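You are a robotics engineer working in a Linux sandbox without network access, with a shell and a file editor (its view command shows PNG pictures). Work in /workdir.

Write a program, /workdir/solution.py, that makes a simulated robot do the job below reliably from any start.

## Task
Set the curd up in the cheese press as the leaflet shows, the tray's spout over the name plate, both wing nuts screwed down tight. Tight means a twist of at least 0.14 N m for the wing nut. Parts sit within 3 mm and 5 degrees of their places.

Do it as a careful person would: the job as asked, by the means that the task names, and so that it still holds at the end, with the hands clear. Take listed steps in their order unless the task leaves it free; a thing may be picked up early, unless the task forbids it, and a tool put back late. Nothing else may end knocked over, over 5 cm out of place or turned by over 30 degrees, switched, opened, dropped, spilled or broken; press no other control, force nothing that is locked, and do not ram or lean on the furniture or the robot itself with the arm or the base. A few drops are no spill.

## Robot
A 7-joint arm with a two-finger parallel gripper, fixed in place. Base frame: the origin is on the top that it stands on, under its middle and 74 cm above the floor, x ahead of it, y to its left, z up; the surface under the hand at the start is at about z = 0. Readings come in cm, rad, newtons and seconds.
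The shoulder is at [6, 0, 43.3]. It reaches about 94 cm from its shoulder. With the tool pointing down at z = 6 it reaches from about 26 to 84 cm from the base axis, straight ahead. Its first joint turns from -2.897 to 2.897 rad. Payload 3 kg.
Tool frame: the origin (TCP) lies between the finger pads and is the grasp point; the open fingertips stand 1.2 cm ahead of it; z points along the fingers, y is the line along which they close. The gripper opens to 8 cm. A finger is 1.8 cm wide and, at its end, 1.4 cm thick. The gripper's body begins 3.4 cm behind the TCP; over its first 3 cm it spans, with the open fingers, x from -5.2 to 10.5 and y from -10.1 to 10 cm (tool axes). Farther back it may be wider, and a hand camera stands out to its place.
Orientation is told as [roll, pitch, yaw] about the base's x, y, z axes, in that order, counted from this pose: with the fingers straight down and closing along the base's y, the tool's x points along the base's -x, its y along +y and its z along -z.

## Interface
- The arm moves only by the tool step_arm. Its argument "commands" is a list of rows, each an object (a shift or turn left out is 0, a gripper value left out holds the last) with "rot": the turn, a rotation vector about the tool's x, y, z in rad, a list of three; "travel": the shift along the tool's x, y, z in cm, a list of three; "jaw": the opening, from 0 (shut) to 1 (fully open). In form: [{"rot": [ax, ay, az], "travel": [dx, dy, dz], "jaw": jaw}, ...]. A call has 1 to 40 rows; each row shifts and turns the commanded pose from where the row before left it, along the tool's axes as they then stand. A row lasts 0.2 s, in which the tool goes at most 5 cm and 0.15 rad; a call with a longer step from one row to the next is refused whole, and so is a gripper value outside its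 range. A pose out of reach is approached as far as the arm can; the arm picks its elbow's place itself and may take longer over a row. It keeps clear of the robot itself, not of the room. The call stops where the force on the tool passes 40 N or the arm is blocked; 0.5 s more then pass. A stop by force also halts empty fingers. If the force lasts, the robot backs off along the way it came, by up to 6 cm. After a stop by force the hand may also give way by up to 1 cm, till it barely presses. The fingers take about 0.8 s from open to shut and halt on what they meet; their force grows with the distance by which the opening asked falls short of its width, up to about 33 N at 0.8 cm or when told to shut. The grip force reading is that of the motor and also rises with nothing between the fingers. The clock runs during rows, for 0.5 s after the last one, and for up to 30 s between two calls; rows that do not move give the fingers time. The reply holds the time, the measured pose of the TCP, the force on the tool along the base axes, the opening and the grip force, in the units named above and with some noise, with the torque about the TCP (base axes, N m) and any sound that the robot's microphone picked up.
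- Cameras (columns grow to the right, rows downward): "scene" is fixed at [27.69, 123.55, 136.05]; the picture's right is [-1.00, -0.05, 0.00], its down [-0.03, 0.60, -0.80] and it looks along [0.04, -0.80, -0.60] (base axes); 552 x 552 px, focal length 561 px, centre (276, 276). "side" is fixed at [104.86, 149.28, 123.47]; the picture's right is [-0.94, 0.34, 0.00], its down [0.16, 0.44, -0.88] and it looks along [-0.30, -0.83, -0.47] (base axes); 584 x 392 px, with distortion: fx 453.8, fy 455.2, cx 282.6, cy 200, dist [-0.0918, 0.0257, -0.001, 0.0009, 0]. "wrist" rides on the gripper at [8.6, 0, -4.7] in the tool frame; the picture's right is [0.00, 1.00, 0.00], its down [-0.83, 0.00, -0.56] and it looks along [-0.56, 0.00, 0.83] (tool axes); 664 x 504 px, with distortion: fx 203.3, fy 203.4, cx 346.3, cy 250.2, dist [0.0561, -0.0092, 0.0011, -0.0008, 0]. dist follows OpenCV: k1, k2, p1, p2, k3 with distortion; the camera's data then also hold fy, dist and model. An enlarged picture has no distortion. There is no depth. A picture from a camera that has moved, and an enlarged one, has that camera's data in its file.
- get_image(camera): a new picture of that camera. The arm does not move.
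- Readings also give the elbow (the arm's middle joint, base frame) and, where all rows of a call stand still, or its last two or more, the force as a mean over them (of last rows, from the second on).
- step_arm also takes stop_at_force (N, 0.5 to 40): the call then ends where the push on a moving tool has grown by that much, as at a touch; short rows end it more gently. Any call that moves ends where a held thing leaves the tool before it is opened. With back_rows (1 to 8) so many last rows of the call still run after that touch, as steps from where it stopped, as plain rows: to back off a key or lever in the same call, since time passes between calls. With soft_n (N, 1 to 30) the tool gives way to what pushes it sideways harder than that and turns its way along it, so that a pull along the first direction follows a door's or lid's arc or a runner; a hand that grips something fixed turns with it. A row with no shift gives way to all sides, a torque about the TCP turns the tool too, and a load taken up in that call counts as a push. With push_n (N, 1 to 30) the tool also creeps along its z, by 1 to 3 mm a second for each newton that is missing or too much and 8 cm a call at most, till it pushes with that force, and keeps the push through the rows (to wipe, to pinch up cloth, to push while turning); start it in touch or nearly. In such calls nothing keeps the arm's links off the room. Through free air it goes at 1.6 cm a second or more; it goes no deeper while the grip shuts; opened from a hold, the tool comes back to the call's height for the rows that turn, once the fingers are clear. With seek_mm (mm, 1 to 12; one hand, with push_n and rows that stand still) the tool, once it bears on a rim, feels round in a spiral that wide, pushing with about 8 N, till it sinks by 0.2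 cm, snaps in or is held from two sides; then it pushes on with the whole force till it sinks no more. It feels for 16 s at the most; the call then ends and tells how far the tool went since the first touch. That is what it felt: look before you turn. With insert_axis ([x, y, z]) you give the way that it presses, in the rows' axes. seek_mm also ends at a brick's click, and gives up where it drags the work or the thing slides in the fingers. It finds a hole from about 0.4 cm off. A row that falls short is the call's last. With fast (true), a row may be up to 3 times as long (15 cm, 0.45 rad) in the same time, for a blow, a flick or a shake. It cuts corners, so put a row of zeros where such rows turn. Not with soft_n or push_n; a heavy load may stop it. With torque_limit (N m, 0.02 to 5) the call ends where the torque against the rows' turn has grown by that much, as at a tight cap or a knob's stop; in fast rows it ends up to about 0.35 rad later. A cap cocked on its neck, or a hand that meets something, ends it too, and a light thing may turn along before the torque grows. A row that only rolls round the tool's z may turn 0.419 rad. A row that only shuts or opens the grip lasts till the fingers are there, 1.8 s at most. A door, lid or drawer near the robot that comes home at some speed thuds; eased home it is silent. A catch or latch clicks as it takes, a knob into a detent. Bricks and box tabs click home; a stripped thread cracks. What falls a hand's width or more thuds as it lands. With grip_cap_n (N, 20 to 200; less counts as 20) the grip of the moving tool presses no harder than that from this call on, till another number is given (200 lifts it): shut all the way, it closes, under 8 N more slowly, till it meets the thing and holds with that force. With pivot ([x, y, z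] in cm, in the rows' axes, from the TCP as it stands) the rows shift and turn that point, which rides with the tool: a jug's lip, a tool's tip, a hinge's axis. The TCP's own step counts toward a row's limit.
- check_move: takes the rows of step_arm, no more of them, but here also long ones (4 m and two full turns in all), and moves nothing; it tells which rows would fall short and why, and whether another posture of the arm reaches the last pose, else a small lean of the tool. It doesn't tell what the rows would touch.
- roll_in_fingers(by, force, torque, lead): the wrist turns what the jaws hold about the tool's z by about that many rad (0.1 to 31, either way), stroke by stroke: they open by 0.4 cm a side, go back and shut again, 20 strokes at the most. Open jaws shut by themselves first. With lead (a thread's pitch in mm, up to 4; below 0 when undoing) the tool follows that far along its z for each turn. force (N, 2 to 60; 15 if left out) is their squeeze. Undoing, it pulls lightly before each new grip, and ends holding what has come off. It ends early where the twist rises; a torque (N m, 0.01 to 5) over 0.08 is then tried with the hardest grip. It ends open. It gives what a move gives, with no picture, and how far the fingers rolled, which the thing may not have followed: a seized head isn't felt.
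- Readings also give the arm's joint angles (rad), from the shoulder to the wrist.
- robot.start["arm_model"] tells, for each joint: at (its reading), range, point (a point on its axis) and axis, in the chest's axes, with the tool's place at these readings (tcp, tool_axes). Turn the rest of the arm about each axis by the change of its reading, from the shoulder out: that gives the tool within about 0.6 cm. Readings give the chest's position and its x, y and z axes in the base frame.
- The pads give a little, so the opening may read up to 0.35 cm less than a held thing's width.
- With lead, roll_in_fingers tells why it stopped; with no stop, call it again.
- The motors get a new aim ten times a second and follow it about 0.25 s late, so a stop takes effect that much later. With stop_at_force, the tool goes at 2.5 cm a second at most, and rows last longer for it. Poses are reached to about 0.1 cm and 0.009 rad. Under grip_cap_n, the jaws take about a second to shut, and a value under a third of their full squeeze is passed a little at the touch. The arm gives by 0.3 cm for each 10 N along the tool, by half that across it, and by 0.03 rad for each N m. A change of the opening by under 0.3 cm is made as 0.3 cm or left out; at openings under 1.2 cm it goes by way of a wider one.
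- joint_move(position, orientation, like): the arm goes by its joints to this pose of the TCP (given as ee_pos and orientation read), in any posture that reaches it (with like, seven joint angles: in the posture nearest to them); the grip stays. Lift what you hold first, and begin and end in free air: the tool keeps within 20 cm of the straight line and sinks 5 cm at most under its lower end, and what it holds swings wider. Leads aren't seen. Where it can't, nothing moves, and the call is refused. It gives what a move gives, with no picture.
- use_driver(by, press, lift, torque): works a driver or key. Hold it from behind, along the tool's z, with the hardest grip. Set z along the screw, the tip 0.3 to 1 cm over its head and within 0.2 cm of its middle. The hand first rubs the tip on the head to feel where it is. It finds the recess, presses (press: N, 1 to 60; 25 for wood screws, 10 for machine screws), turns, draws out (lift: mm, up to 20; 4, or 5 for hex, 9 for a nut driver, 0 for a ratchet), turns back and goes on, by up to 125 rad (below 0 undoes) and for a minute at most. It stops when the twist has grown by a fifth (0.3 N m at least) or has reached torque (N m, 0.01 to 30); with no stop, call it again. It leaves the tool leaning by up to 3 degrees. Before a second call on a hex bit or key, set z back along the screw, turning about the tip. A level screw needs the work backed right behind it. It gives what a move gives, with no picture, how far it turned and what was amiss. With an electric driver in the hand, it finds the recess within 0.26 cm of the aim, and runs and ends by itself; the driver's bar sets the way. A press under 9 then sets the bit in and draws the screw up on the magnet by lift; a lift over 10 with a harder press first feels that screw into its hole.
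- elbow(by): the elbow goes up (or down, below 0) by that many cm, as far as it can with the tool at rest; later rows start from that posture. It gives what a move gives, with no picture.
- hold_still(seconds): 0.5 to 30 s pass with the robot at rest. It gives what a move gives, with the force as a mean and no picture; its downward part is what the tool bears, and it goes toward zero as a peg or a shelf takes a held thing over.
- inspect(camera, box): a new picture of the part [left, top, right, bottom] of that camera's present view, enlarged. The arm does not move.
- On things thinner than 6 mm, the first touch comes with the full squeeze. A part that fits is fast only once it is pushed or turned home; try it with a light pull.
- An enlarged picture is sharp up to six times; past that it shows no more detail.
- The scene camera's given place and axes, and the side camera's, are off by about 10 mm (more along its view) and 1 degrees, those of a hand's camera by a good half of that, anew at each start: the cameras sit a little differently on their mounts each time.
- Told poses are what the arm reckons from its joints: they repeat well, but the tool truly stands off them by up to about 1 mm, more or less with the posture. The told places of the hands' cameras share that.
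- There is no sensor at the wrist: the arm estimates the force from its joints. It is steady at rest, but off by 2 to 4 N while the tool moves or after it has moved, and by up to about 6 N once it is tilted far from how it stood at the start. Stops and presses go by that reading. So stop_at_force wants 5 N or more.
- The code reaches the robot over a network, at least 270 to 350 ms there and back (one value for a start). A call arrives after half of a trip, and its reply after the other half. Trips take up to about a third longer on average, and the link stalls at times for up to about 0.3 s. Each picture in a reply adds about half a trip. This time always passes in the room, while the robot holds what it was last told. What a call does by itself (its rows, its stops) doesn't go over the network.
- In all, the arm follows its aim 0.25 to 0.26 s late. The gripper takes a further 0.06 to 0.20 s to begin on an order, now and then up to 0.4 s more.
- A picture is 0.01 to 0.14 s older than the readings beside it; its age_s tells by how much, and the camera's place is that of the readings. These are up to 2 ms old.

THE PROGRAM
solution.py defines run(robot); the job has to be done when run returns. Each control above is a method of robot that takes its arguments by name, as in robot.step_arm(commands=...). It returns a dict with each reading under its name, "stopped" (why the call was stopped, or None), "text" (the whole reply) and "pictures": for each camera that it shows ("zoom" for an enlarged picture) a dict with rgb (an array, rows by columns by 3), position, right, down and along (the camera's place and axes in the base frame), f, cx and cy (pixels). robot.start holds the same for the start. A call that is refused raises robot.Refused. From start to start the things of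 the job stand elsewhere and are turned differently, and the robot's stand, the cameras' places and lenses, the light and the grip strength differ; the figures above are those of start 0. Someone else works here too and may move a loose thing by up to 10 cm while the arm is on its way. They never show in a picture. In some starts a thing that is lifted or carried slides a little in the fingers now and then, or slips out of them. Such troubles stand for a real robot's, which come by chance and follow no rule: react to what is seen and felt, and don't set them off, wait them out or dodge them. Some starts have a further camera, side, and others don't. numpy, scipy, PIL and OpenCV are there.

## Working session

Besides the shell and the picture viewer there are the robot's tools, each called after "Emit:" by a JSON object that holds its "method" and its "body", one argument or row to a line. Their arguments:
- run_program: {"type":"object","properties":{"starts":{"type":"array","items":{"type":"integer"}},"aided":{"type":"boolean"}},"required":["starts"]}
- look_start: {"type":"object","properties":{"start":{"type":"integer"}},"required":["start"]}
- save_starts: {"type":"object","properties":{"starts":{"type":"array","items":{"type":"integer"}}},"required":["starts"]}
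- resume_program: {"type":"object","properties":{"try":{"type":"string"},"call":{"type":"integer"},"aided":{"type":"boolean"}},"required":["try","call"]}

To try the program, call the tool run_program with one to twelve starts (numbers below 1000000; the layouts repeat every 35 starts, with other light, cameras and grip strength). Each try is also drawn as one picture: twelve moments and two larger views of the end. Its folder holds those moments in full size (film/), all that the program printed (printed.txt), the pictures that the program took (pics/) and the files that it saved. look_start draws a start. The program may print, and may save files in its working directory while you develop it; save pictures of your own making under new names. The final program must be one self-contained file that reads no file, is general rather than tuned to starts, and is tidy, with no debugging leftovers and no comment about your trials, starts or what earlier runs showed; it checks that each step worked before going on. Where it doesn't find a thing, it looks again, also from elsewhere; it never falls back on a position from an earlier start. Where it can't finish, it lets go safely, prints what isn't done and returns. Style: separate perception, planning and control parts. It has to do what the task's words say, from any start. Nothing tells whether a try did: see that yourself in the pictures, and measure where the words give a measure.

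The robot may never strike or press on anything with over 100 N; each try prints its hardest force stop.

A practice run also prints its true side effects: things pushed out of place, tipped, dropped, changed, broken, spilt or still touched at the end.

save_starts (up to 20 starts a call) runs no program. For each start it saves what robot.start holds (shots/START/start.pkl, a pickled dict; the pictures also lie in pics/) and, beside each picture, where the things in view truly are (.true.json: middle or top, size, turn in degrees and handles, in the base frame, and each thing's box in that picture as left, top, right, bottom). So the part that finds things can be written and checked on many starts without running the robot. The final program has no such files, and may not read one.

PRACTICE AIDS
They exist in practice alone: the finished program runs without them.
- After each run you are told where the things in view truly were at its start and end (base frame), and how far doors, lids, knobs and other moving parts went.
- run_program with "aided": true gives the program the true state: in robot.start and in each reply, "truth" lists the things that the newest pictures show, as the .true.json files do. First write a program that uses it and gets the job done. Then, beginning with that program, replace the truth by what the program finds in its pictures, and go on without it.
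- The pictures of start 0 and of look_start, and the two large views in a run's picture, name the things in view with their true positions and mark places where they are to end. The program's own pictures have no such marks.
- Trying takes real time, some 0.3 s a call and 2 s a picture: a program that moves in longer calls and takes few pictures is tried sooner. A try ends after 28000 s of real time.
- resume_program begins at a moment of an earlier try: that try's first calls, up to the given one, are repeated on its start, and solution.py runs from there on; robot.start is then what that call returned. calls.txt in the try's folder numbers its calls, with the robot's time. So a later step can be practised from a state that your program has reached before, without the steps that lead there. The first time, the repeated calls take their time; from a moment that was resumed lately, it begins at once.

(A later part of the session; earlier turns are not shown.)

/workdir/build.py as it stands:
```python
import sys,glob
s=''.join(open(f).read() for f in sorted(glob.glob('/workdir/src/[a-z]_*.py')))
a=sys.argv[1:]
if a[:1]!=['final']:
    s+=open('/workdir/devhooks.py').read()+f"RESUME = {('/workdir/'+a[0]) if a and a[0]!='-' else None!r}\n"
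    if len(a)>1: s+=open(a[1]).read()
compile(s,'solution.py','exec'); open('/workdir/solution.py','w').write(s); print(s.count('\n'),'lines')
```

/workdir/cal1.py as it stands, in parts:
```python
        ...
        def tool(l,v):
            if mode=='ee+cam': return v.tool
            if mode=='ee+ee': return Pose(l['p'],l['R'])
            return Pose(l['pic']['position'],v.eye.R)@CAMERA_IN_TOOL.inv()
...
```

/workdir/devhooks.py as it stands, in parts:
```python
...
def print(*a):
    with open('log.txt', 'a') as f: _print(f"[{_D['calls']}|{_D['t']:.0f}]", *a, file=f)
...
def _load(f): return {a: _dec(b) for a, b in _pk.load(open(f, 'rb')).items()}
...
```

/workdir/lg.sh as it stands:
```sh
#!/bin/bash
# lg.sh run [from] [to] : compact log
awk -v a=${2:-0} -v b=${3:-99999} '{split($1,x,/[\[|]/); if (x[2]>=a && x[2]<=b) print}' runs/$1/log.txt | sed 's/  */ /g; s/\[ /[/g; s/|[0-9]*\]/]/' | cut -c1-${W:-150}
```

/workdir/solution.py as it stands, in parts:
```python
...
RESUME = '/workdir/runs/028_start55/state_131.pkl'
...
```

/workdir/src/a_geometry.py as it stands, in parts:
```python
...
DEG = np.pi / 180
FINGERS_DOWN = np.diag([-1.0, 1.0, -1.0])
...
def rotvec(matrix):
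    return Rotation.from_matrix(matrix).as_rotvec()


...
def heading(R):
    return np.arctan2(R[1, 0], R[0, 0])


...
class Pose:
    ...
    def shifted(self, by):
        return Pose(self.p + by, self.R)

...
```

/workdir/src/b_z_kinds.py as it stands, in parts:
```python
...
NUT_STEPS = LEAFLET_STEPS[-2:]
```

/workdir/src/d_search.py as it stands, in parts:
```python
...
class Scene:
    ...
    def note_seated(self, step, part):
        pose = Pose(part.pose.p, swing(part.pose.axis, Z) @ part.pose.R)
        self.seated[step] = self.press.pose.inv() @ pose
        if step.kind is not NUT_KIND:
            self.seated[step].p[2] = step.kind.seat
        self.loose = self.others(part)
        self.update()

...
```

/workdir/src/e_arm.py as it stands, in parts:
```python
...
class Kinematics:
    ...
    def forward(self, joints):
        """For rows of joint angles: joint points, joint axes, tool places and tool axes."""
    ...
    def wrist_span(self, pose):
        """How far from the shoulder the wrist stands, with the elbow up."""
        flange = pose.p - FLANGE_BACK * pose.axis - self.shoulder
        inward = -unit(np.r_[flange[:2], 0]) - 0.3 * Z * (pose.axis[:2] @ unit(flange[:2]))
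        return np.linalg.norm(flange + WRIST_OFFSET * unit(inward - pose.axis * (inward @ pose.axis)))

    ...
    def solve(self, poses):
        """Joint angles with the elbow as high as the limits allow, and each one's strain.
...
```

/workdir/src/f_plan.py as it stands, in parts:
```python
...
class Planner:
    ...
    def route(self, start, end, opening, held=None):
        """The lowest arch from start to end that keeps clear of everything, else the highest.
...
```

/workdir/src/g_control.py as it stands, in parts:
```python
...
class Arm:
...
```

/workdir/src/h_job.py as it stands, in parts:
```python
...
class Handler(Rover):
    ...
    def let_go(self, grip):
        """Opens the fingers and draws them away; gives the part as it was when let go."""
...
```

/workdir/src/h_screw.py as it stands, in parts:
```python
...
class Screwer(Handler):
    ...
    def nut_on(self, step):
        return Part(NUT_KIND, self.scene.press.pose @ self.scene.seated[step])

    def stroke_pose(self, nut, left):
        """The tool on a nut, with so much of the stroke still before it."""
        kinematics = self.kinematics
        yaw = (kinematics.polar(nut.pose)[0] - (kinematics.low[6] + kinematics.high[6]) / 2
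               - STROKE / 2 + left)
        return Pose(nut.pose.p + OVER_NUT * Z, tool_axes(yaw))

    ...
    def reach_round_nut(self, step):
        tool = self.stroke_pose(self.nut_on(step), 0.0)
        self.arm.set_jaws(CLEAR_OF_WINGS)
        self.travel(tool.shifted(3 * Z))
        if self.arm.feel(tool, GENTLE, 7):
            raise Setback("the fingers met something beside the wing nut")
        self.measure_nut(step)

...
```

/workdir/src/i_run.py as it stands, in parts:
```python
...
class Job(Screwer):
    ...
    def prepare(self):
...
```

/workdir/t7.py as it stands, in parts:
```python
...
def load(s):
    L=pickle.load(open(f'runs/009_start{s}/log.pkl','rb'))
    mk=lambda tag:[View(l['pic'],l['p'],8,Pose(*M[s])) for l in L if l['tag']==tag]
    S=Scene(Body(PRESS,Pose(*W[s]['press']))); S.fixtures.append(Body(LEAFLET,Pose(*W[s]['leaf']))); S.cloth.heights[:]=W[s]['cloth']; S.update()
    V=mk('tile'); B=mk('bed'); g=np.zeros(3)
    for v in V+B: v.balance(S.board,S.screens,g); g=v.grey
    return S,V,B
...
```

```bash
cd /workdir; cat src/d_search.py; cat devhooks.py
```

```text
# ======================================================================================
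# Perception: finding things
# ======================================================================================

SLIDE, DIRECTIONS = 12, 8
SURE = 0.4


def grain(shape):
    """The step, in cm, by which a shape's outline is slid over a picture."""
    return float(np.clip(0.07 * shape.reach, 0.12, 0.5))


def edge_maps(patch):
    """How clearly each cell of a patch shows an edge across each of several directions."""
    gx, gy = (cv2.Sobel(patch, -1, 1 - k, k) / 4 for k in (0, 1))
    xx, xy, yy = ((a * b).sum(-1) for a, b in ((gx, gx), (gx, gy), (gy, gy)))
    a = (np.arange(DIRECTIONS, dtype=np.float32) * np.pi / DIRECTIONS)[:, None, None]
    across = np.sqrt(np.abs(xx * np.cos(a) ** 2 + xy * np.sin(2 * a) + yy * np.sin(a) ** 2))
    pure = np.maximum(across - 1.3 * np.roll(across, DIRECTIONS // 2, axis=0), 0)
    return np.array([cv2.GaussianBlur(p / (p + 0.08), (0, 0), 0.6) for p in pure])


def slide_outline(view, shape, rotations, middle, colours=None):
    """Slides a shape in each rotation over the picture round middle.

    Gives each rotation's best score, and the pixel at which the shape's middle then lies.
    """
    step = grain(shape) * view.pixels_per_cm(middle)
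    half = int(2 * shape.reach / grain(shape)) + SLIDE
    size, centre = 2 * half + 1, view.project(middle)
    grid = centre + step * (np.dstack(np.meshgrid(np.arange(size), np.arange(size))) - half)
    body = Body(shape, Pose(middle - shape.middle))
    maps = edge_maps(view.strips(body, grid, 0.55 * step)) * view.inside(grid)
    slides = np.array(list(itertools.product(range(-SLIDE, SLIDE + 1), repeat=2)))

    def cells(points):
        pixels = view.project((points - shape.middle) @ rotations.transpose(0, 2, 1) + middle)
        index = np.clip(np.round((pixels - centre) / step), SLIDE - half, half - SLIDE) + half
        return pixels, (index @ (1, size)).astype(np.int32)

    every = max(1, (len(shape.points) + len(shape.walls)) // 130)
    points, tangents, seen = shape.edges((view.eye.p - middle) @ rotations + shape.middle, every)
    pixels, index = cells(points)
    ahead = cells(points + 0.01 * tangents)[0] - pixels
    direction = np.round(np.arctan2(ahead[..., 0], -ahead[..., 1]) / np.pi * DIRECTIONS)
    index += (direction % DIRECTIONS).astype(np.int32) * size ** 2
    shifts = (slides @ (1, size)).astype(np.int32)
    scores = np.array([maps.take(i[s, None] + shifts).mean(0) for i, s in zip(index, seen)])
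    if colours:
        patch = view.tint(colours, grid)
        scores *= [0.3 + patch.take(i[:, None] + shifts).mean(0) for i in cells(shape.filling)[1]]
    return scores.max(1), centre + step * slides[scores.argmax(1)]


def peaks(image, radius, least):
    """The pixels (column, row) that top an image within radius, highest first."""
    size = 2 * int(radius) + 1
    tops = (image > least) & (image >= cv2.dilate(image, np.ones((size, size))))
    rows, columns = np.nonzero(tops)
    return np.c_[columns, rows][np.argsort(-image[rows, columns])]


def best(finds):
    """The first in rank of some (score, body) pairs."""
    return max(finds, key=lambda find: find[0], default=(0.0, None))


def refit(body, views, spans, leeway, screens=(), least_shown=0.7):
    """The best of several fits, one from each span, as (support, body)."""
    bodies = [fit(body, views, narrowing(span), leeway, screens) for span in spans]
    return best((support(b, views, screens, least_shown), b) for b in bodies)


def camera_mount(views, reach):
    """(support, pose): where the camera truly sits on the hand, from a view of each open finger.

    It is sought up to reach from where the views have it, and further along its line of sight.
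    """
    tool, eye = views[0].tool, views[0].eye
    both = list(dict.fromkeys(views))

    def from_start(shift):
        H, b = np.eye(3) * 1e-3, np.zeros(3)
        for side, view in zip(SIDES, views):
            finger = open_fingers_shape([side])
            middle = tool(finger.middle)
            ray = view.ray(slide_outline(view, finger, tool.R[None], middle + shift)[1][0])
            across = np.eye(3) - np.outer(ray, ray)
            H, b = H + across, b + across @ (eye.p - middle)
        fingers = Body(open_fingers_shape(SIDES), tool.shifted(np.linalg.solve(H, b)))
        fingers = fit(fingers, both, [0.2, 0.12, 0.07, 0.04, 0.025, 0.02], slack(1, 1, 1, 1))
        return support(fingers, both), fingers.pose.inv() @ eye

    for view in views:
        view.screens = []
    return best(from_start(eye.R @ shift * reach)
                for shift in itertools.product((-1, 0, 1), (-1, 0, 1), (-1.5, 0, 1.5)))


def press_candidates(view):
    """Places where something green and large enough for the bed may lie on the table."""
    logs = view.logs(1.5)
    green = np.minimum(logs[..., 1] - logs[..., 0], logs[..., 1] - logs[..., 2] + 0.05) > 0.1
    grid = np.dstack(np.meshgrid(*[np.arange(-110.0, 111)] * 2, [BED_TOP]))
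    top = sample(green.astype(np.float32), view.project(grid))
    top *= view.shows(grid.reshape(-1, 3)).reshape(top.shape)
    score = cv2.GaussianBlur(top, (0, 0), 4.5) - cv2.GaussianBlur(top, (0, 0), 13)
    places = [grid[row, column] for column, row in peaks(score, 8, 0.2)]
    return [p for p in places if np.linalg.norm(p[:2]) < 90]


def press_near(view, place, screens=()):
    """(support, body) for the press near a place, whichever way round it stands."""
    middle, rotations = np.r_[place[:2], PRESS.middle[2]], yaws(45, np.pi)
    scores, pixels = slide_outline(view, PRESS, rotations, middle)
    starts = [Pose(view.on_level(pixels[k], middle[2]) - PRESS.middle, rotations[k])
              for k in np.argsort(-scores)[:2]]
    return best(refit(Body(PRESS, pose), [view], (1.2, 0.7), slack(2, 0.05, 0.1, 5), screens)
                for pose in starts)


def press_again(press, views, screens):
    """(support, body) for the press, sought all round its last pose if that fits badly."""
    leeway = slack(1, 0.05, 0.1, 3)
    found = refit(press, views, (0.8, 0.4, 0.15), leeway, screens, 0.4)
    for reach in (2.0, 1.0, 0.5):
        if found[0] < 1.5 * SURE:
            starts = [found[1].placed(found[1].pose.shifted(reach * R[0])) for R in yaws(8)]
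            found = best([found] + [refit(start, views, (0.6 * reach,), leeway, screens, 0.4)
                                    for start in starts])
    return found


def name_plate_sides(press, view):
    """How yellow the strip is along each long side of the bed, the -y side first."""
    strip = np.mgrid[-2.5:2.6:0.25, 6.4:7.0:0.05, 1.8:3.4:0.2].reshape(3, -1).T
    shares = []
    for side in SIDES:
        points = press.pose(strip * (1, side, 1))
        shares.append(view.tint(YELLOW, view.project(points)[None]).mean()
                      * view.shows(points, [press]).mean())
    return np.array(shares)


def find_leaflets(board, overview, views):
    """The leaflet that faces the board from a long side, in a list; empty if none is seen."""
    u, v = np.mgrid[-19:20:5.4, 0.06:1:0.17].reshape(2, -1)
    face = np.c_[u, 9.6 * v, 26.5 * v]
    beside = np.vstack([face[:6] - 4 * X, face[-6:] + 4 * X, face[::6] * X - 2 * Y])
    feet = np.mgrid[-50:51:1.5, 14:36:1.5, 0:1].reshape(3, -1).T
    paper = cv2.GaussianBlur(overview.tint(PAPER, overview.grid(1)), (0, 0), 2)
    guesses = []
    for side, askew in itertools.product(yaws(2), range(-12, 13, 4)):
        places = board.pose(feet @ side.T)
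        R = board.pose.R @ side @ turn(Z * askew * DEG)
        inner, outer = (sample(paper, overview.project(places[:, None] + p @ R.T)).mean(1)
                        for p in (face, beside))
        k = np.argmax(inner - outer)
        guesses.append((inner[k] - outer[k], Pose(places[k], R)))
    guesses.sort(key=lambda guess: -guess[0])
    score, leaflet = best(refit(Body(LEAFLET, pose), [overview, *views], (3.0,),
                                slack(3, 0.1, 0.3, 5)) for _, pose in guesses[:4])
    return [leaflet] if max(score, guesses[0][0]) > 0.3 else []


def cloth_heights(relief, views, screens):
    """A generous mound wherever the views agree on a broad patch of yellow or green."""
    every = 4
    cells = np.moveaxis(np.indices(np.array(relief.heights.shape) // every), 0, -1) * every
    places = relief.places(cells + every / 2, 1.5)
    seen, coloured = np.zeros((2, *places.shape[:2]))
    for view in views:
        shown = view.shows(places.reshape(-1, 3), screens).reshape(seen.shape)
        seen += shown
        coloured += shown * (view.tint(YELLOW + GREEN, view.project(places)) > 0.15)
    patch = (coloured > 0.7 * seen).astype(np.uint8)
    for operation, size in ((cv2.MORPH_CLOSE, 3), (cv2.MORPH_OPEN, 17), (cv2.MORPH_DILATE, 3)):
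        disc = cv2.getStructuringElement(cv2.MORPH_ELLIPSE, (size, size))
        patch = cv2.morphologyEx(patch, operation, disc)
    inward = cv2.distanceTransform(patch, cv2.DIST_L2, 3) * every * relief.CELL
    return cv2.resize(np.minimum(2.0 * inward, 11), relief.heights.shape[::-1])


def circle_votes(view, kind, pixels, cell):
    """How clearly the circles of a kind show round each of a grid of pixels."""
    step = np.linalg.norm(np.median(np.diff(pixels, axis=0), axis=(0, 1)))
    maps = edge_maps(view.strips(Part(kind, Pose()), pixels, 0.5 * step))
    votes = 1.0
    for radius in kind.circles:
        ring = 0.0
        for k in range(2 * DIRECTIONS):
            a = k * np.pi / DIRECTIONS
            shift = np.round(radius / cell * np.array([np.sin(a), np.cos(a)])).astype(int)
            ring += np.roll(maps[k % DIRECTIONS], -shift, (0, 1)) / (2 * DIRECTIONS)
        votes = votes * ring
    return votes ** (1 / len(kind.circles))


def sightings(kind, view, scene):
    """(strength, place) for the spots in a view that look most like a part of this kind."""
    size = min(kind.shape.reach, 1.5 if kind is CROSSBAR_KIND else 3.0)
    cell = max(0.13, max(kind.circles) / 16 if kind.circles else size / 7)
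    rim = view.on_level(np.array([(0, 0), (0, 1), (1, 0), (1, 1)]) * view.size, 2.0)[:, :2]
    low, high = view.eye.p[:2] + np.clip([rim.min(0), rim.max(0)] - view.eye.p[:2], -50, 50)
    pixels = view.project(np.dstack(np.meshgrid(np.arange(low[0], high[0], cell),
                                                np.arange(low[1], high[1], cell), [2.0])))
    tint = view.tint(kind.colours, pixels) * view.inside(pixels)
    inner, outer = (cv2.GaussianBlur(tint, (0, 0), share * size / cell) for share in (0.5, 1.3))
    strength = inner - outer
    if kind.circles:
        strength = circle_votes(view, kind, pixels, cell) * np.minimum(3 * inner, 1)
    found = []
    for column, row in peaks(strength.astype(np.float32), size / cell, 0.04)[:25]:
        pixel = pixels[row, column]
        place = scene.ground.landing(view.eye.p, view.ray(pixel), min(kind.shape.middle[2], 1.0))
        if scene.may_hold_part(place) and view.shows(place[None], scene.fixtures)[0]:
            level = scene.ground.under(place) + kind.shape.middle[2]
            found.append((strength[row, column], view.on_level(pixel, level)))
    return found[:4]


def likeness(part, views, screens, least_shown=0.7, give=0.0):
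    """How well the views bear out both the edges and the colour of a part."""
    tints = [0.0]
    for view in views:
        points = part.pose(part.shape.filling)
        points = points[view.shows(points, screens)]
        if len(points) > 5:
            tints.append(view.tint(part.kind.colours, view.project(points)[None]).mean())
    rise = abs(part.pose.axis[2]) if part.kind.reversible else part.pose.axis[2]
    return (support(part, views, screens, least_shown, give) * min(1.0, 0.2 + 2.5 * max(tints))
            * (0.75 if rise < np.cos(part.kind.usual_lean * DEG) else 1.0))


def resting(kind, rotation, view, pixel, middle, ground):
    """The part, turned so, that lies on the ground near middle and shows at a pixel."""
    corners = (kind.shape.corners - kind.shape.middle) @ rotation.T
    for _ in range(2):
        level = (ground.under(middle + 0.85 * corners) - corners[:, 2]).max()
        middle = view.on_level(pixel, np.clip(level, middle[2] - 1.5, middle[2] + 1.5))
    return Part(kind, Pose(middle - rotation @ kind.shape.middle, rotation))


def laid_flat(part, ground):
    """The part set exactly upright or on its side on level ground, if it nearly lies so."""
    axis = part.pose.axis
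    flat = unit(axis * (1, 1, 0)) if abs(axis[2]) < 0.5 else np.sign(axis[2]) * Z
    if angle(axis, flat) > 16 * DEG:
        return None
    part = part.turned(swing(axis, flat))
    low = part.corners[part.corners[:, 2] < part.corners[:, 2].min() + 0.3]
    levels = ground.under(low.mean(0) + 0.5 * (low - low.mean(0)))
    sink = part.corners[:, 2].min() - levels.max()
    if abs(sink) > 0.7 or np.mean(levels > levels.max() - 0.2) < 0.45:
        return None
    return part.placed(part.pose.shifted(-sink * Z))


def sharpened(part, views, ground, screens, span):
    """(likeness, part) after a fit; lying flat is taken where it fits about as well."""
    part = fit(part, views, narrowing(span), slack(1, 0.3, 10, 10), screens)
    score, flat = likeness(part, views, screens), laid_flat(part, ground)
    if flat:
        tilt = 0.1 if abs(flat.pose.axis[2]) > 0.5 else 1.0
        flat = fit(flat, views, narrowing(0.6 * span), slack(1, 0.02, tilt, 10), screens)
        flat_score = likeness(flat, views, screens, give=0.15 * (len(views) > 1))
        if flat_score > 0.9 * score:
            return max(score, flat_score), flat
    return score, part


def by_its_spout(tray, views, screens):
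    """(support, tray), turned by quarters till its spout lies where the views show one."""
    turned = [tray.placed(tray.pose @ Pose(R=R)) for R in yaws(4)]
    return best((support(Body(SPOUT, t.pose), views, screens, give=0.12), t) for t in turned)


def locate(kind, place, views, ground, screens, thorough=False):
    """(likeness, part) for the part of this kind that fits best near a place."""
    def margin(view):
        return min(*view.project(place), *view.size - view.project(place))

    def fits_from(view, middle):
        scores, pixels = slide_outline(view, kind.shape, kind.attitudes, middle, kind.colours)
        level = kind.attitudes[:, 2, 2] > 0.999
        return fits([resting(kind, kind.attitudes[k], view, pixels[k], middle, ground)
                     for k in {*np.argsort(-scores)[:3], np.argmax(scores * level)}])

    def fits(starts):
        return [sharpened(part, views, ground, screens, 2 * grain(kind.shape)) for part in starts]

    views = sorted((v for v in views if v.shows(place[None], screens)[0]), key=margin)[:-3:-1]
    found = fits_from(views[0], place) if views else []
    score, part = best(found)
    if score < 0.5 * SURE:
        return score, part
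    if thorough or score < 1.4 * SURE:
        found += fits_from(views[-1], part.middle)
        part = best(found)[1]
< truncated lines 303-322 >
...    break
        if apart(place, taken + sure) and all(np.linalg.norm((place - p)[:2]) > 5 * grain(kind.shape)
                                              for p in tried):
            tried.append(place)
            score, part = locate(kind, place, views, scene.ground, scene.screens)
            if score > 0.6 * SURE and scene.may_hold_part(part.middle):
                piled = any(np.linalg.norm((part.middle - body.middle)[:2]) < 0.5 * body.shape.reach
                            for body in taken if body.shape is not CROSSBAR)
                found.append((score * scene.trust_in(part) * (0.5 if piled else 1), part))
    parts = []
    for _, part in sorted(found, key=lambda find: -find[0]):
        if apart(part.middle, taken + parts):
            parts.append(part)
    return parts[:count]


def in_hand(expected, view):
    """(support, part) for a held part, which may have slid or swung between the pads.

    One picture does not tell how far off a coil is, so only a plain change counts for it.
    """
    axes, pads, coil = view.tool.R, view.tool(PAD_MIDDLE), expected.shape.coil
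    leeway = (slack_along(axes, (0.001, 0.001, 0.1), (0.05, 4, 0.05)) if coil
              else slack_along(axes, (0.15, 0.04, 0.1), (1.5, 4, 1.5)))

    def from_start(drop, swung, span):
        pose = Pose(pads - drop * Z, turn(axes[:, 1] * swung * DEG)) @ expected.pose.shifted(-pads)
        part = fit(expected.placed(pose), [view], narrowing(span), leeway, about=pads)
        return support(part, [view], least_shown=0.3), part

    score, part = best(from_start(0, 0, span) for span in (0.35, 0.15))
    if score < 0.6:
        drops = np.arange(0, max(1.3, expected.shape.middle[2]) + 0.1, 0.43)
        other = best(from_start(drop, swung, 0.4)
                     for drop in drops for swung in (0, -12, 12, -28, 28))
        if other[0] > 1.15 * score:
            score, part = other
    if coil and np.linalg.norm(part.corners - expected.corners, axis=1).max() < 0.25:
        return score, expected
    return score, part


class Scene:
    """What is known to stand where. Seated parts are kept in the press's axes."""

    def __init__(self, press):
        self.press, self.board = press, Body(BOARD, press.pose)
        self.stand, self.leaflets = Body(ROBOT_STAND, Pose()), []
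        self.cloth = Relief(press.pose)
        self.loose, self.seated, self.false_leads = [], {}, []
        self.update()

    def update(self):
        """Builds the reliefs anew: of what parts may lie on, and of that with the leaflet."""
        self.ground = Relief(self.board.pose).with_bodies([self.board, self.press, *self.stack])
        self.standing = self.ground.with_bodies(self.leaflets)

    @property
    def stack(self):
        return [Part(step.kind, self.press.pose @ pose) for step, pose in self.seated.items()]

    @property
    def fixtures(self):
        return [self.stand, *self.leaflets]

    @property
    def screens(self):
        return [self.press, *self.fixtures, *self.stack]

    def others(self, part):
        """The loose parts but for the one that lies where this part does."""
        return [p for p in self.loose
                if p.kind is not part.kind or np.linalg.norm(p.middle - part.middle) > 1.5]

    def everything(self):
        return self.standing.with_bodies([self.stand, *self.loose], self.cloth.heights)

    def may_hold_part(self, place):
        return bool((np.abs(self.board.pose.local(place)[:2]) < (56, 42)).all() and place[2] < 20
                    and self.standing.under(place) < self.ground.under(place) + 2
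                    and self.cloth.under(place) < 5)

    def trust_in(self, part):
        """Halved for each time that a closer look found no such part there."""
        return 0.5 ** sum(lead.kind is part.kind and np.linalg.norm(lead.middle - part.middle) < 2
                          for lead in self.false_leads)

    def note_seated(self, step, part):
        pose = Pose(part.pose.p, swing(part.pose.axis, Z) @ part.pose.R)
        self.seated[step] = self.press.pose.inv() @ pose
        if step.kind is not NUT_KIND:
            self.seated[step].p[2] = step.kind.seat
        self.loose = self.others(part)
        self.update()

    def note_surroundings(self, overview, views):
        if views:
            self.board = refit(self.board, views, (1.0, 0.3), slack(0.5, 0.02, 0.05, 1))[1]
        self.leaflets = find_leaflets(self.board, overview, views) or self.leaflets
        self.cloth = Relief(self.board.pose)
        self.cloth.heights[:] = cloth_heights(self.cloth, [overview, *views], self.screens)
        self.update()

    def note_loose_parts(self, views):
        wanted = collections.Counter(s.kind for s in LEAFLET_STEPS if s not in self.seated)
        self.loose = []
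        for kind, count in wanted.items():
            self.loose += find_parts(kind, count, views, self, self.loose + self.stack)


# ---- development hooks (not in the final build)
import pickle as _pk, time as _tm, os as _os, traceback as _tb
from PIL import Image as _Im, ImageDraw as _Dr
cv2.setNumThreads(1)
np.set_printoptions(precision=2, suppress=True, linewidth=200)
_D = dict(n=0, calls=0, t=0.0, k=0)
_print = print
def print(*a):
    with open('log.txt', 'a') as f: _print(f"[{_D['calls']}|{_D['t']:.0f}]", *a, file=f)
class _Spy:
    def __init__(s, r): s.r = r; s.start = r.start; s.Refused = r.Refused
    def __getattr__(s, n):
        f = getattr(s.r, n)
        def g(**k):
            _D['calls'] += 1; r = f(**k); _D['t'] = r.get('time', _D['t'])
            if r.get('stopped'): print('     STOP', r['stopped'].split(';')[0].replace('stopped in ', '').replace('the force on the tool changed by as much as was asked', 'F')[:90], r.get('ee_pos'), r.get('contact_force'))
            _D['text'] = r.get('text', '')
            if 'gripper_force' in r: _D['gf'] = r['gripper_force']
            if r.get('sound') or r.get('sounds') or 'heard' in r.get('text', ''): print('     SOUND', [l for l in r['text'].split('\n') if 'sound' in l or 'heard' in l])
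            if n == 'check_move' and 'short' in r['text']: print('     check', r['text'][:200])
            return r
        return g
def _ov(view, bodies, label, screens=()):
    im = np.ascontiguousarray((255 * np.clip(view.rgb / 255., 0, 1) ** .75).astype(np.uint8))
    for b, c in zip(bodies, [(255, 0, 255), (0, 255, 255)] * 9):
        (P,), T, (vis,) = b.shape.edges(b.pose.local([view.eye.p])); W = b.pose(P[vis])
        for u in view.project(W[view.shows(W, screens)]): cv2.circle(im, (int(u[0] * 16), int(u[1] * 16)), 18, c, -1, cv2.LINE_AA, 4)
    cv2.putText(im, f"{_D['calls']} {label}", (5, 28), 0, .9, (255, 255, 0), 2); _D['k'] += 1
    _Im.fromarray(im).save(f"ov_{_D['calls']:04d}_{_D['k'] % 10}_{label.split()[0]}.jpg", quality=85)
def _dump(name, **k):
    def enc(v):
        if isinstance(v, View): return ('View', {a: enc(b) for a, b in v.__dict__.items() if a not in ('screens', 'rgb')}, cv2.imencode('.png', v.rgb)[1], v.opening)
        if isinstance(v, Part): return ('Part', v.kind.name, v.pose.p, v.pose.R)
        if isinstance(v, Body): return ('Body', [n for n, s in globals().items() if s is v.shape][0], v.pose.p, v.pose.R)
        if isinstance(v, Pose): return ('Pose', v.p, v.R)
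        if isinstance(v, list): return [enc(x) for x in v]
        return v
    _pk.dump({a: enc(b) for a, b in k.items()}, open(name, 'wb'))
def _dec(v):
    if isinstance(v, list): return [_dec(x) for x in v]
    if isinstance(v, tuple) and v and isinstance(v[0], str):
        if v[0] == 'Pose': return Pose(*v[1:])
        if v[0] == 'Part': return Part([s.kind for s in LEAFLET_STEPS if s.kind.name == v[1]][0], Pose(*v[2:]))
        if v[0] == 'Body': return Body(globals()[v[1]], Pose(*v[2:]))
        if v[0] == 'View':
            w = View.__new__(View); w.__dict__.update({a: _dec(b) for a, b in v[1].items()}); w.rgb = cv2.imdecode(v[2], 1)
            w.screens = [Body(hand_shape(round(v[3], 1)), w.tool)]; return w
    return v
def _state(job):
    S = job.scene
    return dict(press=S.press, board=S.board, leaflets=S.leaflets, cloth=cv2.imencode('.png', np.uint8(S.cloth.heights * 20))[1], centre=S.cloth.centre, loose=S.loose,
                seated=[[LEAFLET_STEPS.index(s), p] for s, p in S.seated.items()], mount=job.arm.mount, grey=job.grey)
def _scene(d):
    S = Scene(d['press']); S.board, S.leaflets, S.loose = d['board'], d['leaflets'], d['loose']; S.cloth = Relief(d['centre']); S.cloth.heights[:] = cv2.imdecode(d['cloth'], 0) / 20
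    S.seated = {LEAFLET_STEPS[i]: p for i, p in d['seated']}; S.update(); return S
def _load(f): return {a: _dec(b) for a, b in _pk.load(open(f, 'rb')).items()}
def _desc(job, p):
    B = job.scene.press.pose; return f"{p.kind.name} at {B.local(p.middle)} axis {B.R.T @ p.pose.axis}"
def _wrap(owner, name):
    def deco(f):
        old = owner[name] if isinstance(owner, dict) else getattr(owner, name)
        new = lambda *a, **k: f(old, *a, **k)
        owner.__setitem__(name, new) if isinstance(owner, dict) else setattr(owner, name, new)
    return deco
@_wrap(View, '__init__')
def _(old, s, pic, tcp, opening, *a): s.opening = opening; old(s, pic, tcp, opening, *a)
@_wrap(Rover, 'look')
def _(old, s, *a, **k): v = old(s, *a, **k); _D['views'] = _D.get('views', [])[-5:] + [v]; return v
@_wrap(Rover, 'survey')
def _(old, s, *a, **k):
    old(s, *a, **k); print('SURVEY', [f"{p.kind.name[:3]}{s.scene.press.pose.local(p.middle)[:2].round()}" for p in s.scene.loose])
    _dump(f"survey_{_D['calls']}.pkl", views=_D['views'], **_state(s))
@_wrap(Rover, 'measure_press')
def _(old, s):
    old(s); P = s.scene.press; print('press', P.pose.p, round(rotvec(P.pose.R)[2] / DEG, 2), round(support(P, _D['views'][-2:], s.scene.stack, .4), 2))
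@_wrap(Rover, 'examine')
def _(old, s, rough):
    try: p, views = old(s, rough)
    except Setback:
        _dump(f"exam_{_D['calls']}.pkl", views=_D['views'][-3:], part=rough, **_state(s)); _ov(_D['views'][-1], [rough], 'notfound'); raise
    _dump(f"exam_{_D['calls']}.pkl", views=views, part=p, **_state(s))
    print(' exam', _desc(s, p), [round(float(likeness(p, [v], s.scene.screens)), 2) for v in views]); _ov(views[-1], [p], 'exam'); return p, views
@_wrap(Planner, 'transfer')
def _(old, s, part, step, *a):
    t = _tm.process_time(); r = old(s, part, step, *a)
    if r.pick: print(f"  plan seat={r.to_seat} {r.pick.cost:.1f}+{r.put.cost:.1f} tilt {angle(r.pick.tool.axis, -Z) / DEG:.0f}>{angle(r.put.tool.axis, -Z) / DEG:.0f} lean {angle(r.put.part.axis, Z) / DEG:.0f} grip {r.pick.grip.tool.p} w {r.pick.grip.width:.1f} cpu {_tm.process_time() - t:.0f}")
    return r
@_wrap(globals(), 'in_hand')
def _(old, e, view):
    sc, p = old(e, view); d = p.pose.twist_from(e.pose); T = view.tool.R.T
    print(f"  hand {sc:.2f} d {T @ (p.middle - e.middle)} rot {(T @ d[3:] / DEG).round(1)} w {view.opening}"); _ov(view, [p], 'hand')
    _dump(f"hand_{_D['calls']}.pkl", view=view, expected=e, part=p); return sc, p
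@_wrap(Handler, 'sight_seat')
def _(old, s, step):
    a = seat_of(step, s.scene.press); g = s.guide_for(step)[0]; r = old(s, step); print('  seat shift', r.p - a.p)
    _dump(f"seat_{_D['calls']}.pkl", view=_D['views'][-1], guide=g, held=s.held, **_state(s))
    if g.shape is not PRESS: _ov(_D['views'][-1], [g.placed(Pose(np.r_[r.p[:2], g.pose.p[2]], g.pose.R))], 'guide')
    return r
@_wrap(Handler, 'lower')
def _(old, s, tool, entry, drop):
    r = old(s, tool, entry, drop); print('  lower', r, s.arm.tool.p - tool.p, 'drop', round(drop, 2), 'F', s.arm.force); return r
@_wrap(Handler, 'look_at_seat')
def _(old, s, step, R):
    sc, p, views = old(s, step, R); _ov(views[-1], [p], 'seated', s.scene.screens); _dump(f"check_{_D['calls']}.pkl", views=views, part=p, **_state(s))
    print(f"  seat check {step.kind.name}: {sc:.2f} off {p.pose.p - seat_of(step, s.scene.press).p} tilt {angle(p.pose.axis, Z) / DEG:.1f}", 'ok' if sits_in_place(step, p, s.scene.press) else 'BAD'); return sc, p, views
@_wrap(Handler, 'close_on')
def _(old, s, kind, w):
    r = old(s, kind, w)
    if kind.soft or not r: print('  close', r, w, s.arm.width, s.arm.grip_force)
    return r
@_wrap(Arm, 'seek_down')
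def _(old, s):
    a = s.tool.p; old(s); print('  SEEK', s.tool.p - a, _D['text'].split('\n')[0][:200])
@_wrap(Screwer, 'start_thread')
def _(old, s):
    z = s.arm.tool.p[2]; r = old(s); print('  thread', r, round(s.arm.tool.p[2] - z, 2), s.arm.force, s.arm.torque); return r
@_wrap(Screwer, 'measure_nut')
def _(old, s, step):
    a = s.nut_on(step)
    try: old(s, step)
    finally: _dump(f"nut_{_D['calls']}.pkl", views=_D['views'][-2:], part=a, **_state(s))
    b = s.nut_on(step); print(f"  nut {step.side} z {b.pose.p[2]:.2f} d {b.pose.p - a.pose.p} dyaw {((heading(b.pose.R) - heading(a.pose.R)) / DEG + 90) % 180 - 90:.0f} sup {support(b, _D['views'][-2:], (), .4):.2f} q {s.arm.joints}"); _ov(_D['views'][-1], [b], 'nut')
@_wrap(Screwer, 'stroke')
def _(old, s, step, pace):
    _D['loaded'] = []; r = old(s, step, pace)
    if r or len(_D['loaded']) > 2: print(f"   stroke {step.side} z {s.nut_on(step).pose.p[2]:.2f} {r} left {s.stroke_left(s.nut_on(step)) / DEG:.0f} T/w/gf {' '.join(_D['loaded'])}")
    return r
@_wrap(Arm, 'roll')
def _(old, s, *a, **k):
    r = old(s, *a, **k); _D.setdefault('loaded', []).append(f"{s.torque[2]}/{s.width}/{_D['gf']}"); return r
@_wrap(Arm, 'follow')
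def _(old, s, poses, *a, **k):
    q = s.joints; r = old(s, poses, *a, **k)
    if not r and len(poses) > 1 and not k and s.miss(poses[-1]) > 0.5:
        i = int(np.argmin([s.miss(p) for p in poses])); print(f'   SHORT {i}/{len(poses)} at', s.tool.p, 'miss', round(s.miss(poses[i]), 1), 'q', q, '>', s.joints, 'goal', poses[-1].p, [l for l in _D['text'].split('\n') if 'short' in l][:1])
    return r
@_wrap(Job, 'carry_out')
def _(old, s, step, tight=False):
    if step not in s.scene.seated or tight: _dump(f"state_{_D['calls']}.pkl", **_state(s)); print('STEP', step.kind.name, step.side, 'tight' * tight, f'cpu {_tm.process_time():.0f}')
    old(s, step, tight)
@_wrap(Job, 'prepare')
def _(old, s):
    if not RESUME: return old(s)
    d = _load(RESUME); s.scene = _scene(d); s.planner = Planner(s.kinematics, s.scene); s.arm.mount, s.grey = d['mount'], d['grey']
@_wrap(globals(), 'run')
def _(old, robot):
    r = _Spy(robot)
    if RESUME:
        _D['calls'] = int(RESUME.split('_')[-1][:-4]); f = _os.path.dirname(RESUME) + '/start.pkl'
        st = _pk.load(open(f if _os.path.exists(f) else '/workdir/shots/%d/start.pkl' % (int(RESUME.split('start')[1].split('/')[0]) % 35), 'rb'))
        r.start = {**st, **robot.start, 'pictures': st['pictures'], 'chest position': st['chest position'], 'chest axes': st['chest axes']}
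    _pk.dump({**r.start, 'pictures': {'wrist': r.start['pictures']['wrist']}}, open('start.pkl', 'wb'))
    try: old(r)
    except Exception as e: print(_tb.format_exc()[-1200:]); _print(repr(e))
    print('END cpu', round(_tm.process_time()))
```

```bash
cd /workdir; cat dl.py; cat > /tmp/q1.py <<'E'
exec(open('/workdir/dl.py').read())
import pickle
st=pickle.load(open('runs/028_start55/start.pkl','rb'))
K=Kinematics(st); print(K.low,K.high,K.shoulder)
for q in ([2.34,0.44,-0.77,2.87,-0.03,-0.03,2.07],[2.33,0.44,-0.73,2.87,0.12,-0.02,1.91],[1.43,0.15,-0.13,2.82,-0.48,0.28,1.33]):
    P,A,t,R=K.forward(np.array([q])); p=Pose(t[0],R[0]); print(t,R[0][:,2],K.solve([p]),K.wrist_span(p)); print(P[0])
E
python3 /tmp/q1.py; grep -n "ROBOT_STAND" -A4 src/b_shapes.py | head -20; sed -n 125,160p runs/028_start55/calls.txt | cut -c1-150
```

```text
# offline: full source + dev loaders
import sys,glob,time,pickle,json,os
for f in sorted(glob.glob('/workdir/src/[a-z]_*.py')): exec(compile(open(f).read(),f,'exec'))
_h=open('/workdir/devhooks.py').read(); _p=print
exec(_h[:_h.index('@_wrap(View')]); print=_p
_d=open('/workdir/dv.py').read(); exec(_d[_d.index('from mont'):])
[-2.86 -1.73 -2.86  0.1  -2.86 -0.58 -3.65] [2.86 1.73 2.86 3.04 2.86 3.12 2.08] [ 6.01 -0.   43.31]
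[[13.75 32.8  12.28]] [ 0.3  -0.01 -0.96] (array([[ 2.41,  0.48, -0.66,  2.83,  0.67, -0.  ,  1.55]]), array([0.6])) 26.748252289212665
[[ 6.01 -0.   43.31]
 [ 6.01 -0.   43.31]
 [-3.35  9.68 71.9 ]
 [-2.95 17.52 69.38]
 [ 8.23 24.23 32.33]
 [ 8.23 24.23 32.33]
 [10.79 32.9  21.83]]
[[13.88 32.45 12.13]] [ 0.29 -0.02 -0.96] (array([[ 2.39,  0.47, -0.66,  2.84,  0.62,  0.  ,  1.54]]), array([0.61])) 26.703744665149387
[[ 6.01 -0.   43.31]
 [ 6.01 -0.   43.31]
 [-3.25  9.77 71.9 ]
 [-3.09 17.59 69.28]
 [ 7.46 24.15 32.03]
 [ 7.46 24.15 32.03]
 [10.99 32.69 21.7 ]]
[[14.32 32.78 15.34]] [ 0.12 -0.11 -0.99] (array([[ 1.3 ,  0.15, -0.01,  2.82, -0.54,  0.29,  1.37]]), array([0.05])) 27.6578954761883
[[ 6.01 -0.   43.31]
 [ 6.01 -0.   43.31]
 [ 6.68  4.68 74.55]
 [ 8.87 12.54 73.33]
 [13.47 26.55 36.94]
 [13.47 26.55 36.94]
 [13.11 33.91 25.2 ]]
114:ROBOT_STAND = Shape([box((-30, 14.7), (-13.1, 21.7), (6.4, 10)), Tube(8.5, 10, 50, at=(6, 0))])
115-
116-FINGERTIP_Z, FULL_OPENING, PAD_MIDDLE = 1.2, 8.0, (0.0, 0.0, 0.35)
117-
118-
125 240.8 s step_arm
126 241.3 s inspect
127 244.7 s step_arm
128 247.7 s step_arm
129 250.8 s step_arm
130 251.8 s step_arm
131 252.2 s inspect
132 255.6 s step_arm
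133 257.2 s joint_move
134 258.3 s step_arm
135 258.6 s inspect
136 262.4 s step_arm
137 265.7 s step_arm
138 266.8 s step_arm
139 267.1 s inspect
140 270.4 s step_arm
141 273.3 s step_arm
142 276.2 s step_arm
143 277.9 s step_arm
144 279.8 s step_arm
145 281.5 s step_arm
146 283.5 s step_arm
147 285.1 s step_arm
148 286.5 s step_arm
149 287.8 s step_arm
150 289.5 s elbow
151 293.2 s step_arm
152 295.8 s joint_move
153 296.9 s step_arm
154 297.3 s inspect
155 299.6 s step_arm
156 300.7 s step_arm
157 301.1 s inspect
158 305.6 s step_arm
159 307.3 s joint_move
160 308.3 s step_arm
```

```bash
cd /workdir; W=200 ./lg.sh 028_start87 625 760 | head -60; echo; W=200 ./lg.sh 028_start58 650 700;  echo; W=200 ./lg.sh 028_start59 605 650; sed -n 630,665p runs/028_start87/calls.txt | cut -c1-130
```

```text
[628] hand 0.76 d [0. 0.01 0. ] rot [-0.1 0.1 -0.2] w 1.62
[628] seat shift [-0.02 0.06 0. ]
[631] STOP row 7: F [62.92, 21.97, 19.62] [-0.3, -0.5, -1.1]
[631] lower True [0.01 -0.02 0.07] drop 0.0 F [-0.3 -0.5 -1.1]
[633] STOP row 4: F [62.89, 21.96, 19.61] [0.8, -0.1, -0.2]
[633] thread True -0.01 [0.8 -0.1 -0.2] [0.1 -0.17 -0.03]
[645] Setback with the wing nut: the arm fell short of a pose
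[656] Setback with the wing nut: the arm fell short of a pose
[667] Setback with the wing nut: the arm fell short of a pose
[678] Setback with the wing nut: the arm fell short of a pose
[689] Setback with the wing nut: the arm fell short of a pose
[702] press [56.9 15.95 -0. ] -134.9 0.58
[709] seat check wing nut: 0.85 off [0.01 0.01 0.02] tilt 0.5 ok
[718] nut -1 z 18.14 d [-0.01 -0. 0.02] dyaw 1 sup 0.88 q [-0.32 0.67 0.72 1.96 -0.64 0.75 -2.21]
[741] nut -1 z 17.88 d [0.01 0.02 -0. ] dyaw -2 sup 0.81 q [-0.33 0.69 0.73 1.94 -0.65 0.77 -2.2 ]
[759] nut -1 z 17.61 d [-0.01 -0. -0.01] dyaw -1 sup 0.83 q [-0.31 0.68 0.71 1.95 -0.65 0.75 -2.2 ]

[650] hand 0.83 d [0. 0.01 -0.01] rot [0.3 -0.1 -0. ] w 1.6
[661] hand 0.78 d [-0. -0. 0.] rot [0.3 0. -0.4] w 1.6
[661] seat shift [-0.13 -0.09 0. ]
[666] STOP row 7: F [34.03, 32.76, 19.71] [-1.1, 1.4, 1.9]
[666] lower True [0.01 0.01 0.1 ] drop 0.0 F [-1.1 1.4 1.9]
[668] STOP row 4: F [33.88, 33.01, 19.68] [0.4, 1.0, 1.3]
[668] thread True -0.03 [0.4 1. 1.3] [-0.05 0.26 -0.09]
[680] Setback with the wing nut: the arm fell short of a pose
[689] press [34.23 41.42 -0.06] -90.29 0.53
[696] seat check wing nut: 0.84 off [-0.19 0.04 0.03] tilt 0.1 ok

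[605] STEP wing nut 1 cpu 88
[617] exam wing nut at [26.02 -8.5 2.23] axis [0. 0. 1.] [0.79, 0.29]
[617] plan seat=True 4.2+0.2 tilt 10>10 lean 0 grip [0.15 0. 1.54] w 1.6 cpu 0
[629] Setback with the wing nut: the arm fell short of a pose
[637] press [34.14 31.4 -0.01] -90.25 0.66
[644] seat check wing nut: 0.03 off [0.01 0.02 -0.07] tilt 0.5 ok
630 1202.3 s step_arm
631 1204.5 s step_arm
632 1207.8 s step_arm
633 1209.5 s step_arm
634 1210.9 s step_arm
635 1212.6 s step_arm
636 1214.3 s step_arm
637 1215.5 s elbow
638 1216.8 s step_arm
639 1217.9 s step_arm
640 1219.3 s elbow
641 1220.5 s step_arm
642 1221.6 s step_arm
643 1222.9 s elbow
644 1224.2 s step_arm
645 1225.2 s step_arm
646 1226.7 s step_arm
647 1227.8 s step_arm
648 1229.2 s elbow
649 1230.5 s step_arm
650 1231.5 s step_arm
651 1232.9 s elbow
652 1234.2 s step_arm
653 1235.2 s step_arm
654 1236.4 s elbow
655 1237.7 s step_arm
656 1238.8 s step_arm
657 1240.3 s step_arm
658 1241.4 s step_arm
659 1242.8 s elbow
660 1244.1 s step_arm
661 1245.2 s step_arm
662 1246.7 s elbow
663 1248.0 s step_arm
664 1249.3 s step_arm
665 1250.7 s elbow
```

```bash
cd /workdir; ls runs/028_start87/*.pkl | tail -40 | tr '\n' ' '; cp runs/028_start87/seat_628.pkl runs/028_start87/state_633.pkl
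cat > x_a.py <<'E'
def _run(s):
    s.prepare(); d = _load(RESUME); s.held = d['held']; step = NUT_STEPS[0]
    old = Arm._read
    def rd(a, reply):
        r = old(a, reply); print('   R', a.tool.p, (rotvec(a.tool.R @ FINGERS_DOWN) / DEG).round(1), a.joints, reply['text'].split('\n')[0][:200]); return r
    Arm._read = rd
    s.scene.note_seated(step, s.let_go(s.grip))
    t = s.stroke_pose(s.nut_on(step), 0.0); print('target', t.p, rotvec(t.R @ FINGERS_DOWN) / DEG, s.kinematics.solve([t]))
    r = s.planner.route(s.arm.tool, t.shifted(3 * Z), 5.2); print([(p.p, round(heading(p.R) / DEG)) for p in r])
    try: s.reach_round_nut(step)
    except Setback as e: print(e)
Job.run = _run
Job.withdraw = lambda s: None
E
python3 build.py runs/028_start87/state_633.pkl x_a.py
```

```text
runs/028_start87/hand_813.pkl runs/028_start87/hand_818.pkl runs/028_start87/nut_718.pkl runs/028_start87/nut_741.pkl runs/028_start87/nut_759.pkl runs/028_start87/nut_835.pkl runs/028_start87/nut_859.pkl runs/028_start87/nut_880.pkl runs/028_start87/nut_893.pkl runs/028_start87/nut_917.pkl runs/028_start87/nut_927.pkl runs/028_start87/nut_955.pkl runs/028_start87/seat_170.pkl runs/028_start87/seat_209.pkl runs/028_start87/seat_281.pkl runs/028_start87/seat_322.pkl runs/028_start87/seat_357.pkl runs/028_start87/seat_397.pkl runs/028_start87/seat_442.pkl runs/028_start87/seat_481.pkl runs/028_start87/seat_523.pkl runs/028_start87/seat_61.pkl runs/028_start87/seat_628.pkl runs/028_start87/seat_818.pkl runs/028_start87/start.pkl runs/028_start87/state_185.pkl runs/028_start87/state_226.pkl runs/028_start87/state_299.pkl runs/028_start87/state_335.pkl runs/028_start87/state_373.pkl runs/028_start87/state_40.pkl runs/028_start87/state_415.pkl runs/028_start87/state_455.pkl runs/028_start87/state_499.pkl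 runs/028_start87/state_540.pkl runs/028_start87/state_76.pkl runs/028_start87/state_761.pkl runs/028_start87/state_882.pkl runs/028_start87/state_919.pkl runs/028_start87/survey_34.pkl 2954 lines
```

Emit:
{"method": "resume_program", "body": {
  "try": "028_start87",
  "call": 633
}}

```text
start 87: the program ran to its end; ended at 1226 s after 12 calls; force stops 0; side effects: none; picture: runs/030_start87/film.png
truly, at the start (base frame, cm): whey tray middle [75.9, 25.2, 2.3], turned -135.0 degrees; drained curd middle [81.5, 41.8, 3.1], turned 41.0 degrees; cheese mould middle [62.4, 39.2, 4.5], turned -19.0 degrees; follower disc middle [72.5, 52.0, 2.2], turned -79.0 degrees; pressure block middle [47.4, -12.6, 2.6], turned -97.0 degrees; press crossbar middle [43.1, 25.2, 1.9], turned 89.0 degrees; press spring middle [39.5, 3.3, 2.6], turned -133.0 degrees; thick washer middle [45.6, 3.2, 2.3], turned -135.0 degrees; press spring middle [54.3, -8.9, 1.4], turned -43.0 degrees; thick washer middle [40.7, -1.8, 2.3], turned -135.0 degrees; wing nut middle [32.1, -4.9, 2.1], turned 52.0 degrees; wing nut middle [29.2, -2.3, 2.1], turned -100.0 degrees; cheese press bed middle [56.9, 15.9, 9.7], turned -135.0 degrees; grey dairy board middle [55.5, 17.3, 1.3], turned -135.0 degrees; yellow t-shirt middle [64.5, -14.4, 3.2], its own corners (two of the hem, then the upper outer ends) [[60.1, -10.3, 0.2], [64.2, -13.7, 0.1], [59.8, -23.9, 0.1], [66.5, -5.3, 0.1]], the middle of its top edge [69.8, -20.9, 0.3], 19% lying open
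truly, at the end (base frame, cm): whey tray middle [56.1, 16.7, 4.8], turned -135.0 degrees; drained curd middle [57.0, 16.1, 6.5], turned 117.0 degrees; cheese mould middle [56.9, 16.0, 7.4], turned 143.0 degrees; follower disc middle [56.9, 15.9, 10.5], turned -43.0 degrees; pressure block middle [57.0, 15.9, 11.3], turned -69.0 degrees; press crossbar middle [56.9, 16.0, 13.4], turned 45.0 degrees; press spring middle [50.9, 10.0, 15.5], turned 22.0 degrees; thick washer middle [50.9, 9.9, 17.1], turned 15.0 degrees; press spring middle [62.9, 22.0, 15.5], turned 16.0 degrees; thick washer middle [62.9, 21.9, 17.1], turned 15.0 degrees; wing nut middle [32.3, -4.7, 2.0], turned 52.0 degrees; wing nut middle [62.9, 22.0, 19.3], turned -132.0 degrees; cheese press bed middle [56.9, 15.9, 9.7], turned -135.0 degrees; grey dairy board middle [55.5, 17.3, 1.3], turned -135.0 degrees; cheese press leaflet middle [94.9, 13.6, 13.3], turned -133.0 degrees; yellow t-shirt middle [64.5, -14.4, 3.2], its own corners (two of the hem, then the upper outer ends) [[60.1, -10.3, 0.2], [64.2, -13.7, 0.1], [59.8, -23.9, 0.1], [66.5, -5.3, 0.1]], the middle of its top edge [69.8, -20.9, 0.3], 19% lying open
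```

```bash
cd /workdir; W=500 ./lg.sh 030_start87
```

```text
[634] R [62.77 21.95 19.63] [-0.1 0.6 -139.2] [1.49 1.36 -1.38 1.89 1.43 1.33 2.07] time: 1211.0
[635] R [62.82 21.99 23.63] [-0.1 0.6 -139.2] [1.51 1.4 -1.49 1.89 1.44 1.45 2.07] time: 1212.7
[635] target [62.92 21.99 20.03] [0. 0. -38.88] (array([[0.37, 0.52, 0. , 1.99, -0. , 0.64, 1.05]]), array([0.]))
[635] [(array([62.82, 21.99, 23.63]), 41), (array([62.82, 21.99, 23.61]), 34), (array([62.83, 21.99, 23.6 ]), 27), (array([62.83, 21.99, 23.58]), 20), (array([62.83, 21.99, 23.57]), 13), (array([62.83, 21.99, 23.55]), 7), (array([62.84, 21.99, 23.54]), 0), (array([62.84, 21.99, 23.52]), -7), (array([62.84, 21.99, 23.5 ]), -14), (array([62.84, 21.99, 23.49]), -21), (array([62.85, 21.99, 23.47]), -28), (array([62.85, 21.99, 23.46]), -34), (array([62.85, 21.99, 23.44]), -41), (array([62.86, 21.99, 
[636] R [62.82 21.95 23.62] [-0.3 0.3 -139.2] [1.51 1.4 -1.49 1.89 1.43 1.45 2.07] time: 1214.5
[637] R [62.82 21.95 23.61] [-0.3 0.3 -139.2] [1.51 1.4 -1.49 1.89 1.43 1.45 2.07] time: 1215.8
[638] R [62.83 21.94 23.61] [-0.3 0.3 -139.7] [1.52 1.49 -1.55 1.89 1.5 1.53 2.08] time: 1217.1
[638] SHORT 0/13 at [62.83 21.94 23.61] miss 0.1 q [1.51 1.4 -1.49 1.89 1.43 1.45 2.07] > [1.52 1.49 -1.55 1.89 1.5 1.53 2.08] goal [62.85 21.96 23.43] ['out of reach, approached as far as the arm can: row 2 (row 2: joint 7 at its end (1 is at the shoulder); short by 0.0 cm and 0.105 rad)']
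[639] R [62.84 21.94 23.62] [-0.3 0.4 -139.2] [1.52 1.47 -1.53 1.89 1.48 1.51 2.07] time: 1218.1
[640] R [62.83 21.95 23.6 ] [-0.3 0.4 -139.2] [1.51 1.39 -1.49 1.89 1.42 1.44 2.07] time: 1219.5
[641] R [62.81 21.96 23.68] [-0.3 0.3 -139.8] [1.52 1.48 -1.54 1.89 1.49 1.52 2.08] time: 1220.8
[641] SHORT 0/13 at [62.81 21.96 23.68] miss 0.1 q [1.51 1.39 -1.49 1.89 1.42 1.44 2.07] > [1.52 1.48 -1.54 1.89 1.49 1.52 2.08] goal [62.87 21.96 23.43] ['out of reach, approached as far as the arm can: row 2 (row 2: joint 7 at its end (1 is at the shoulder); short by 0.0 cm and 0.105 rad)']
[642] R [62.85 21.96 23.61] [-0.3 0.3 -139.2] [1.52 1.45 -1.52 1.89 1.47 1.49 2.07] time: 1221.8
[643] R [62.86 21.96 23.6 ] [-0.3 0.3 -139.2] [1.51 1.36 -1.47 1.89 1.4 1.42 2.08] time: 1223.2
[644] R [62.82 21.99 23.61] [-0.3 0.4 -139.7] [1.52 1.59 -1.61 1.89 1.58 1.61 2.07] time: 1224.5
[644] SHORT 0/13 at [62.82 21.99 23.61] miss 0.1 q [1.51 1.36 -1.47 1.89 1.4 1.42 2.08] > [1.52 1.59 -1.61 1.89 1.58 1.61 2.07] goal [62.87 21.97 23.43] ['out of reach, approached as far as the arm can: row 2 (row 2: joint 7 at its end (1 is at the shoulder); short by 0.0 cm and 0.105 rad)']
[645] R [62.82 21.93 23.64] [-0.3 0.3 -139.2] [1.52 1.56 -1.59 1.89 1.56 1.59 2.06] time: 1225.6
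[645] the arm fell short of a pose
[645] The press is set up, and both wing nuts are tight.
[645] END cpu 2
```

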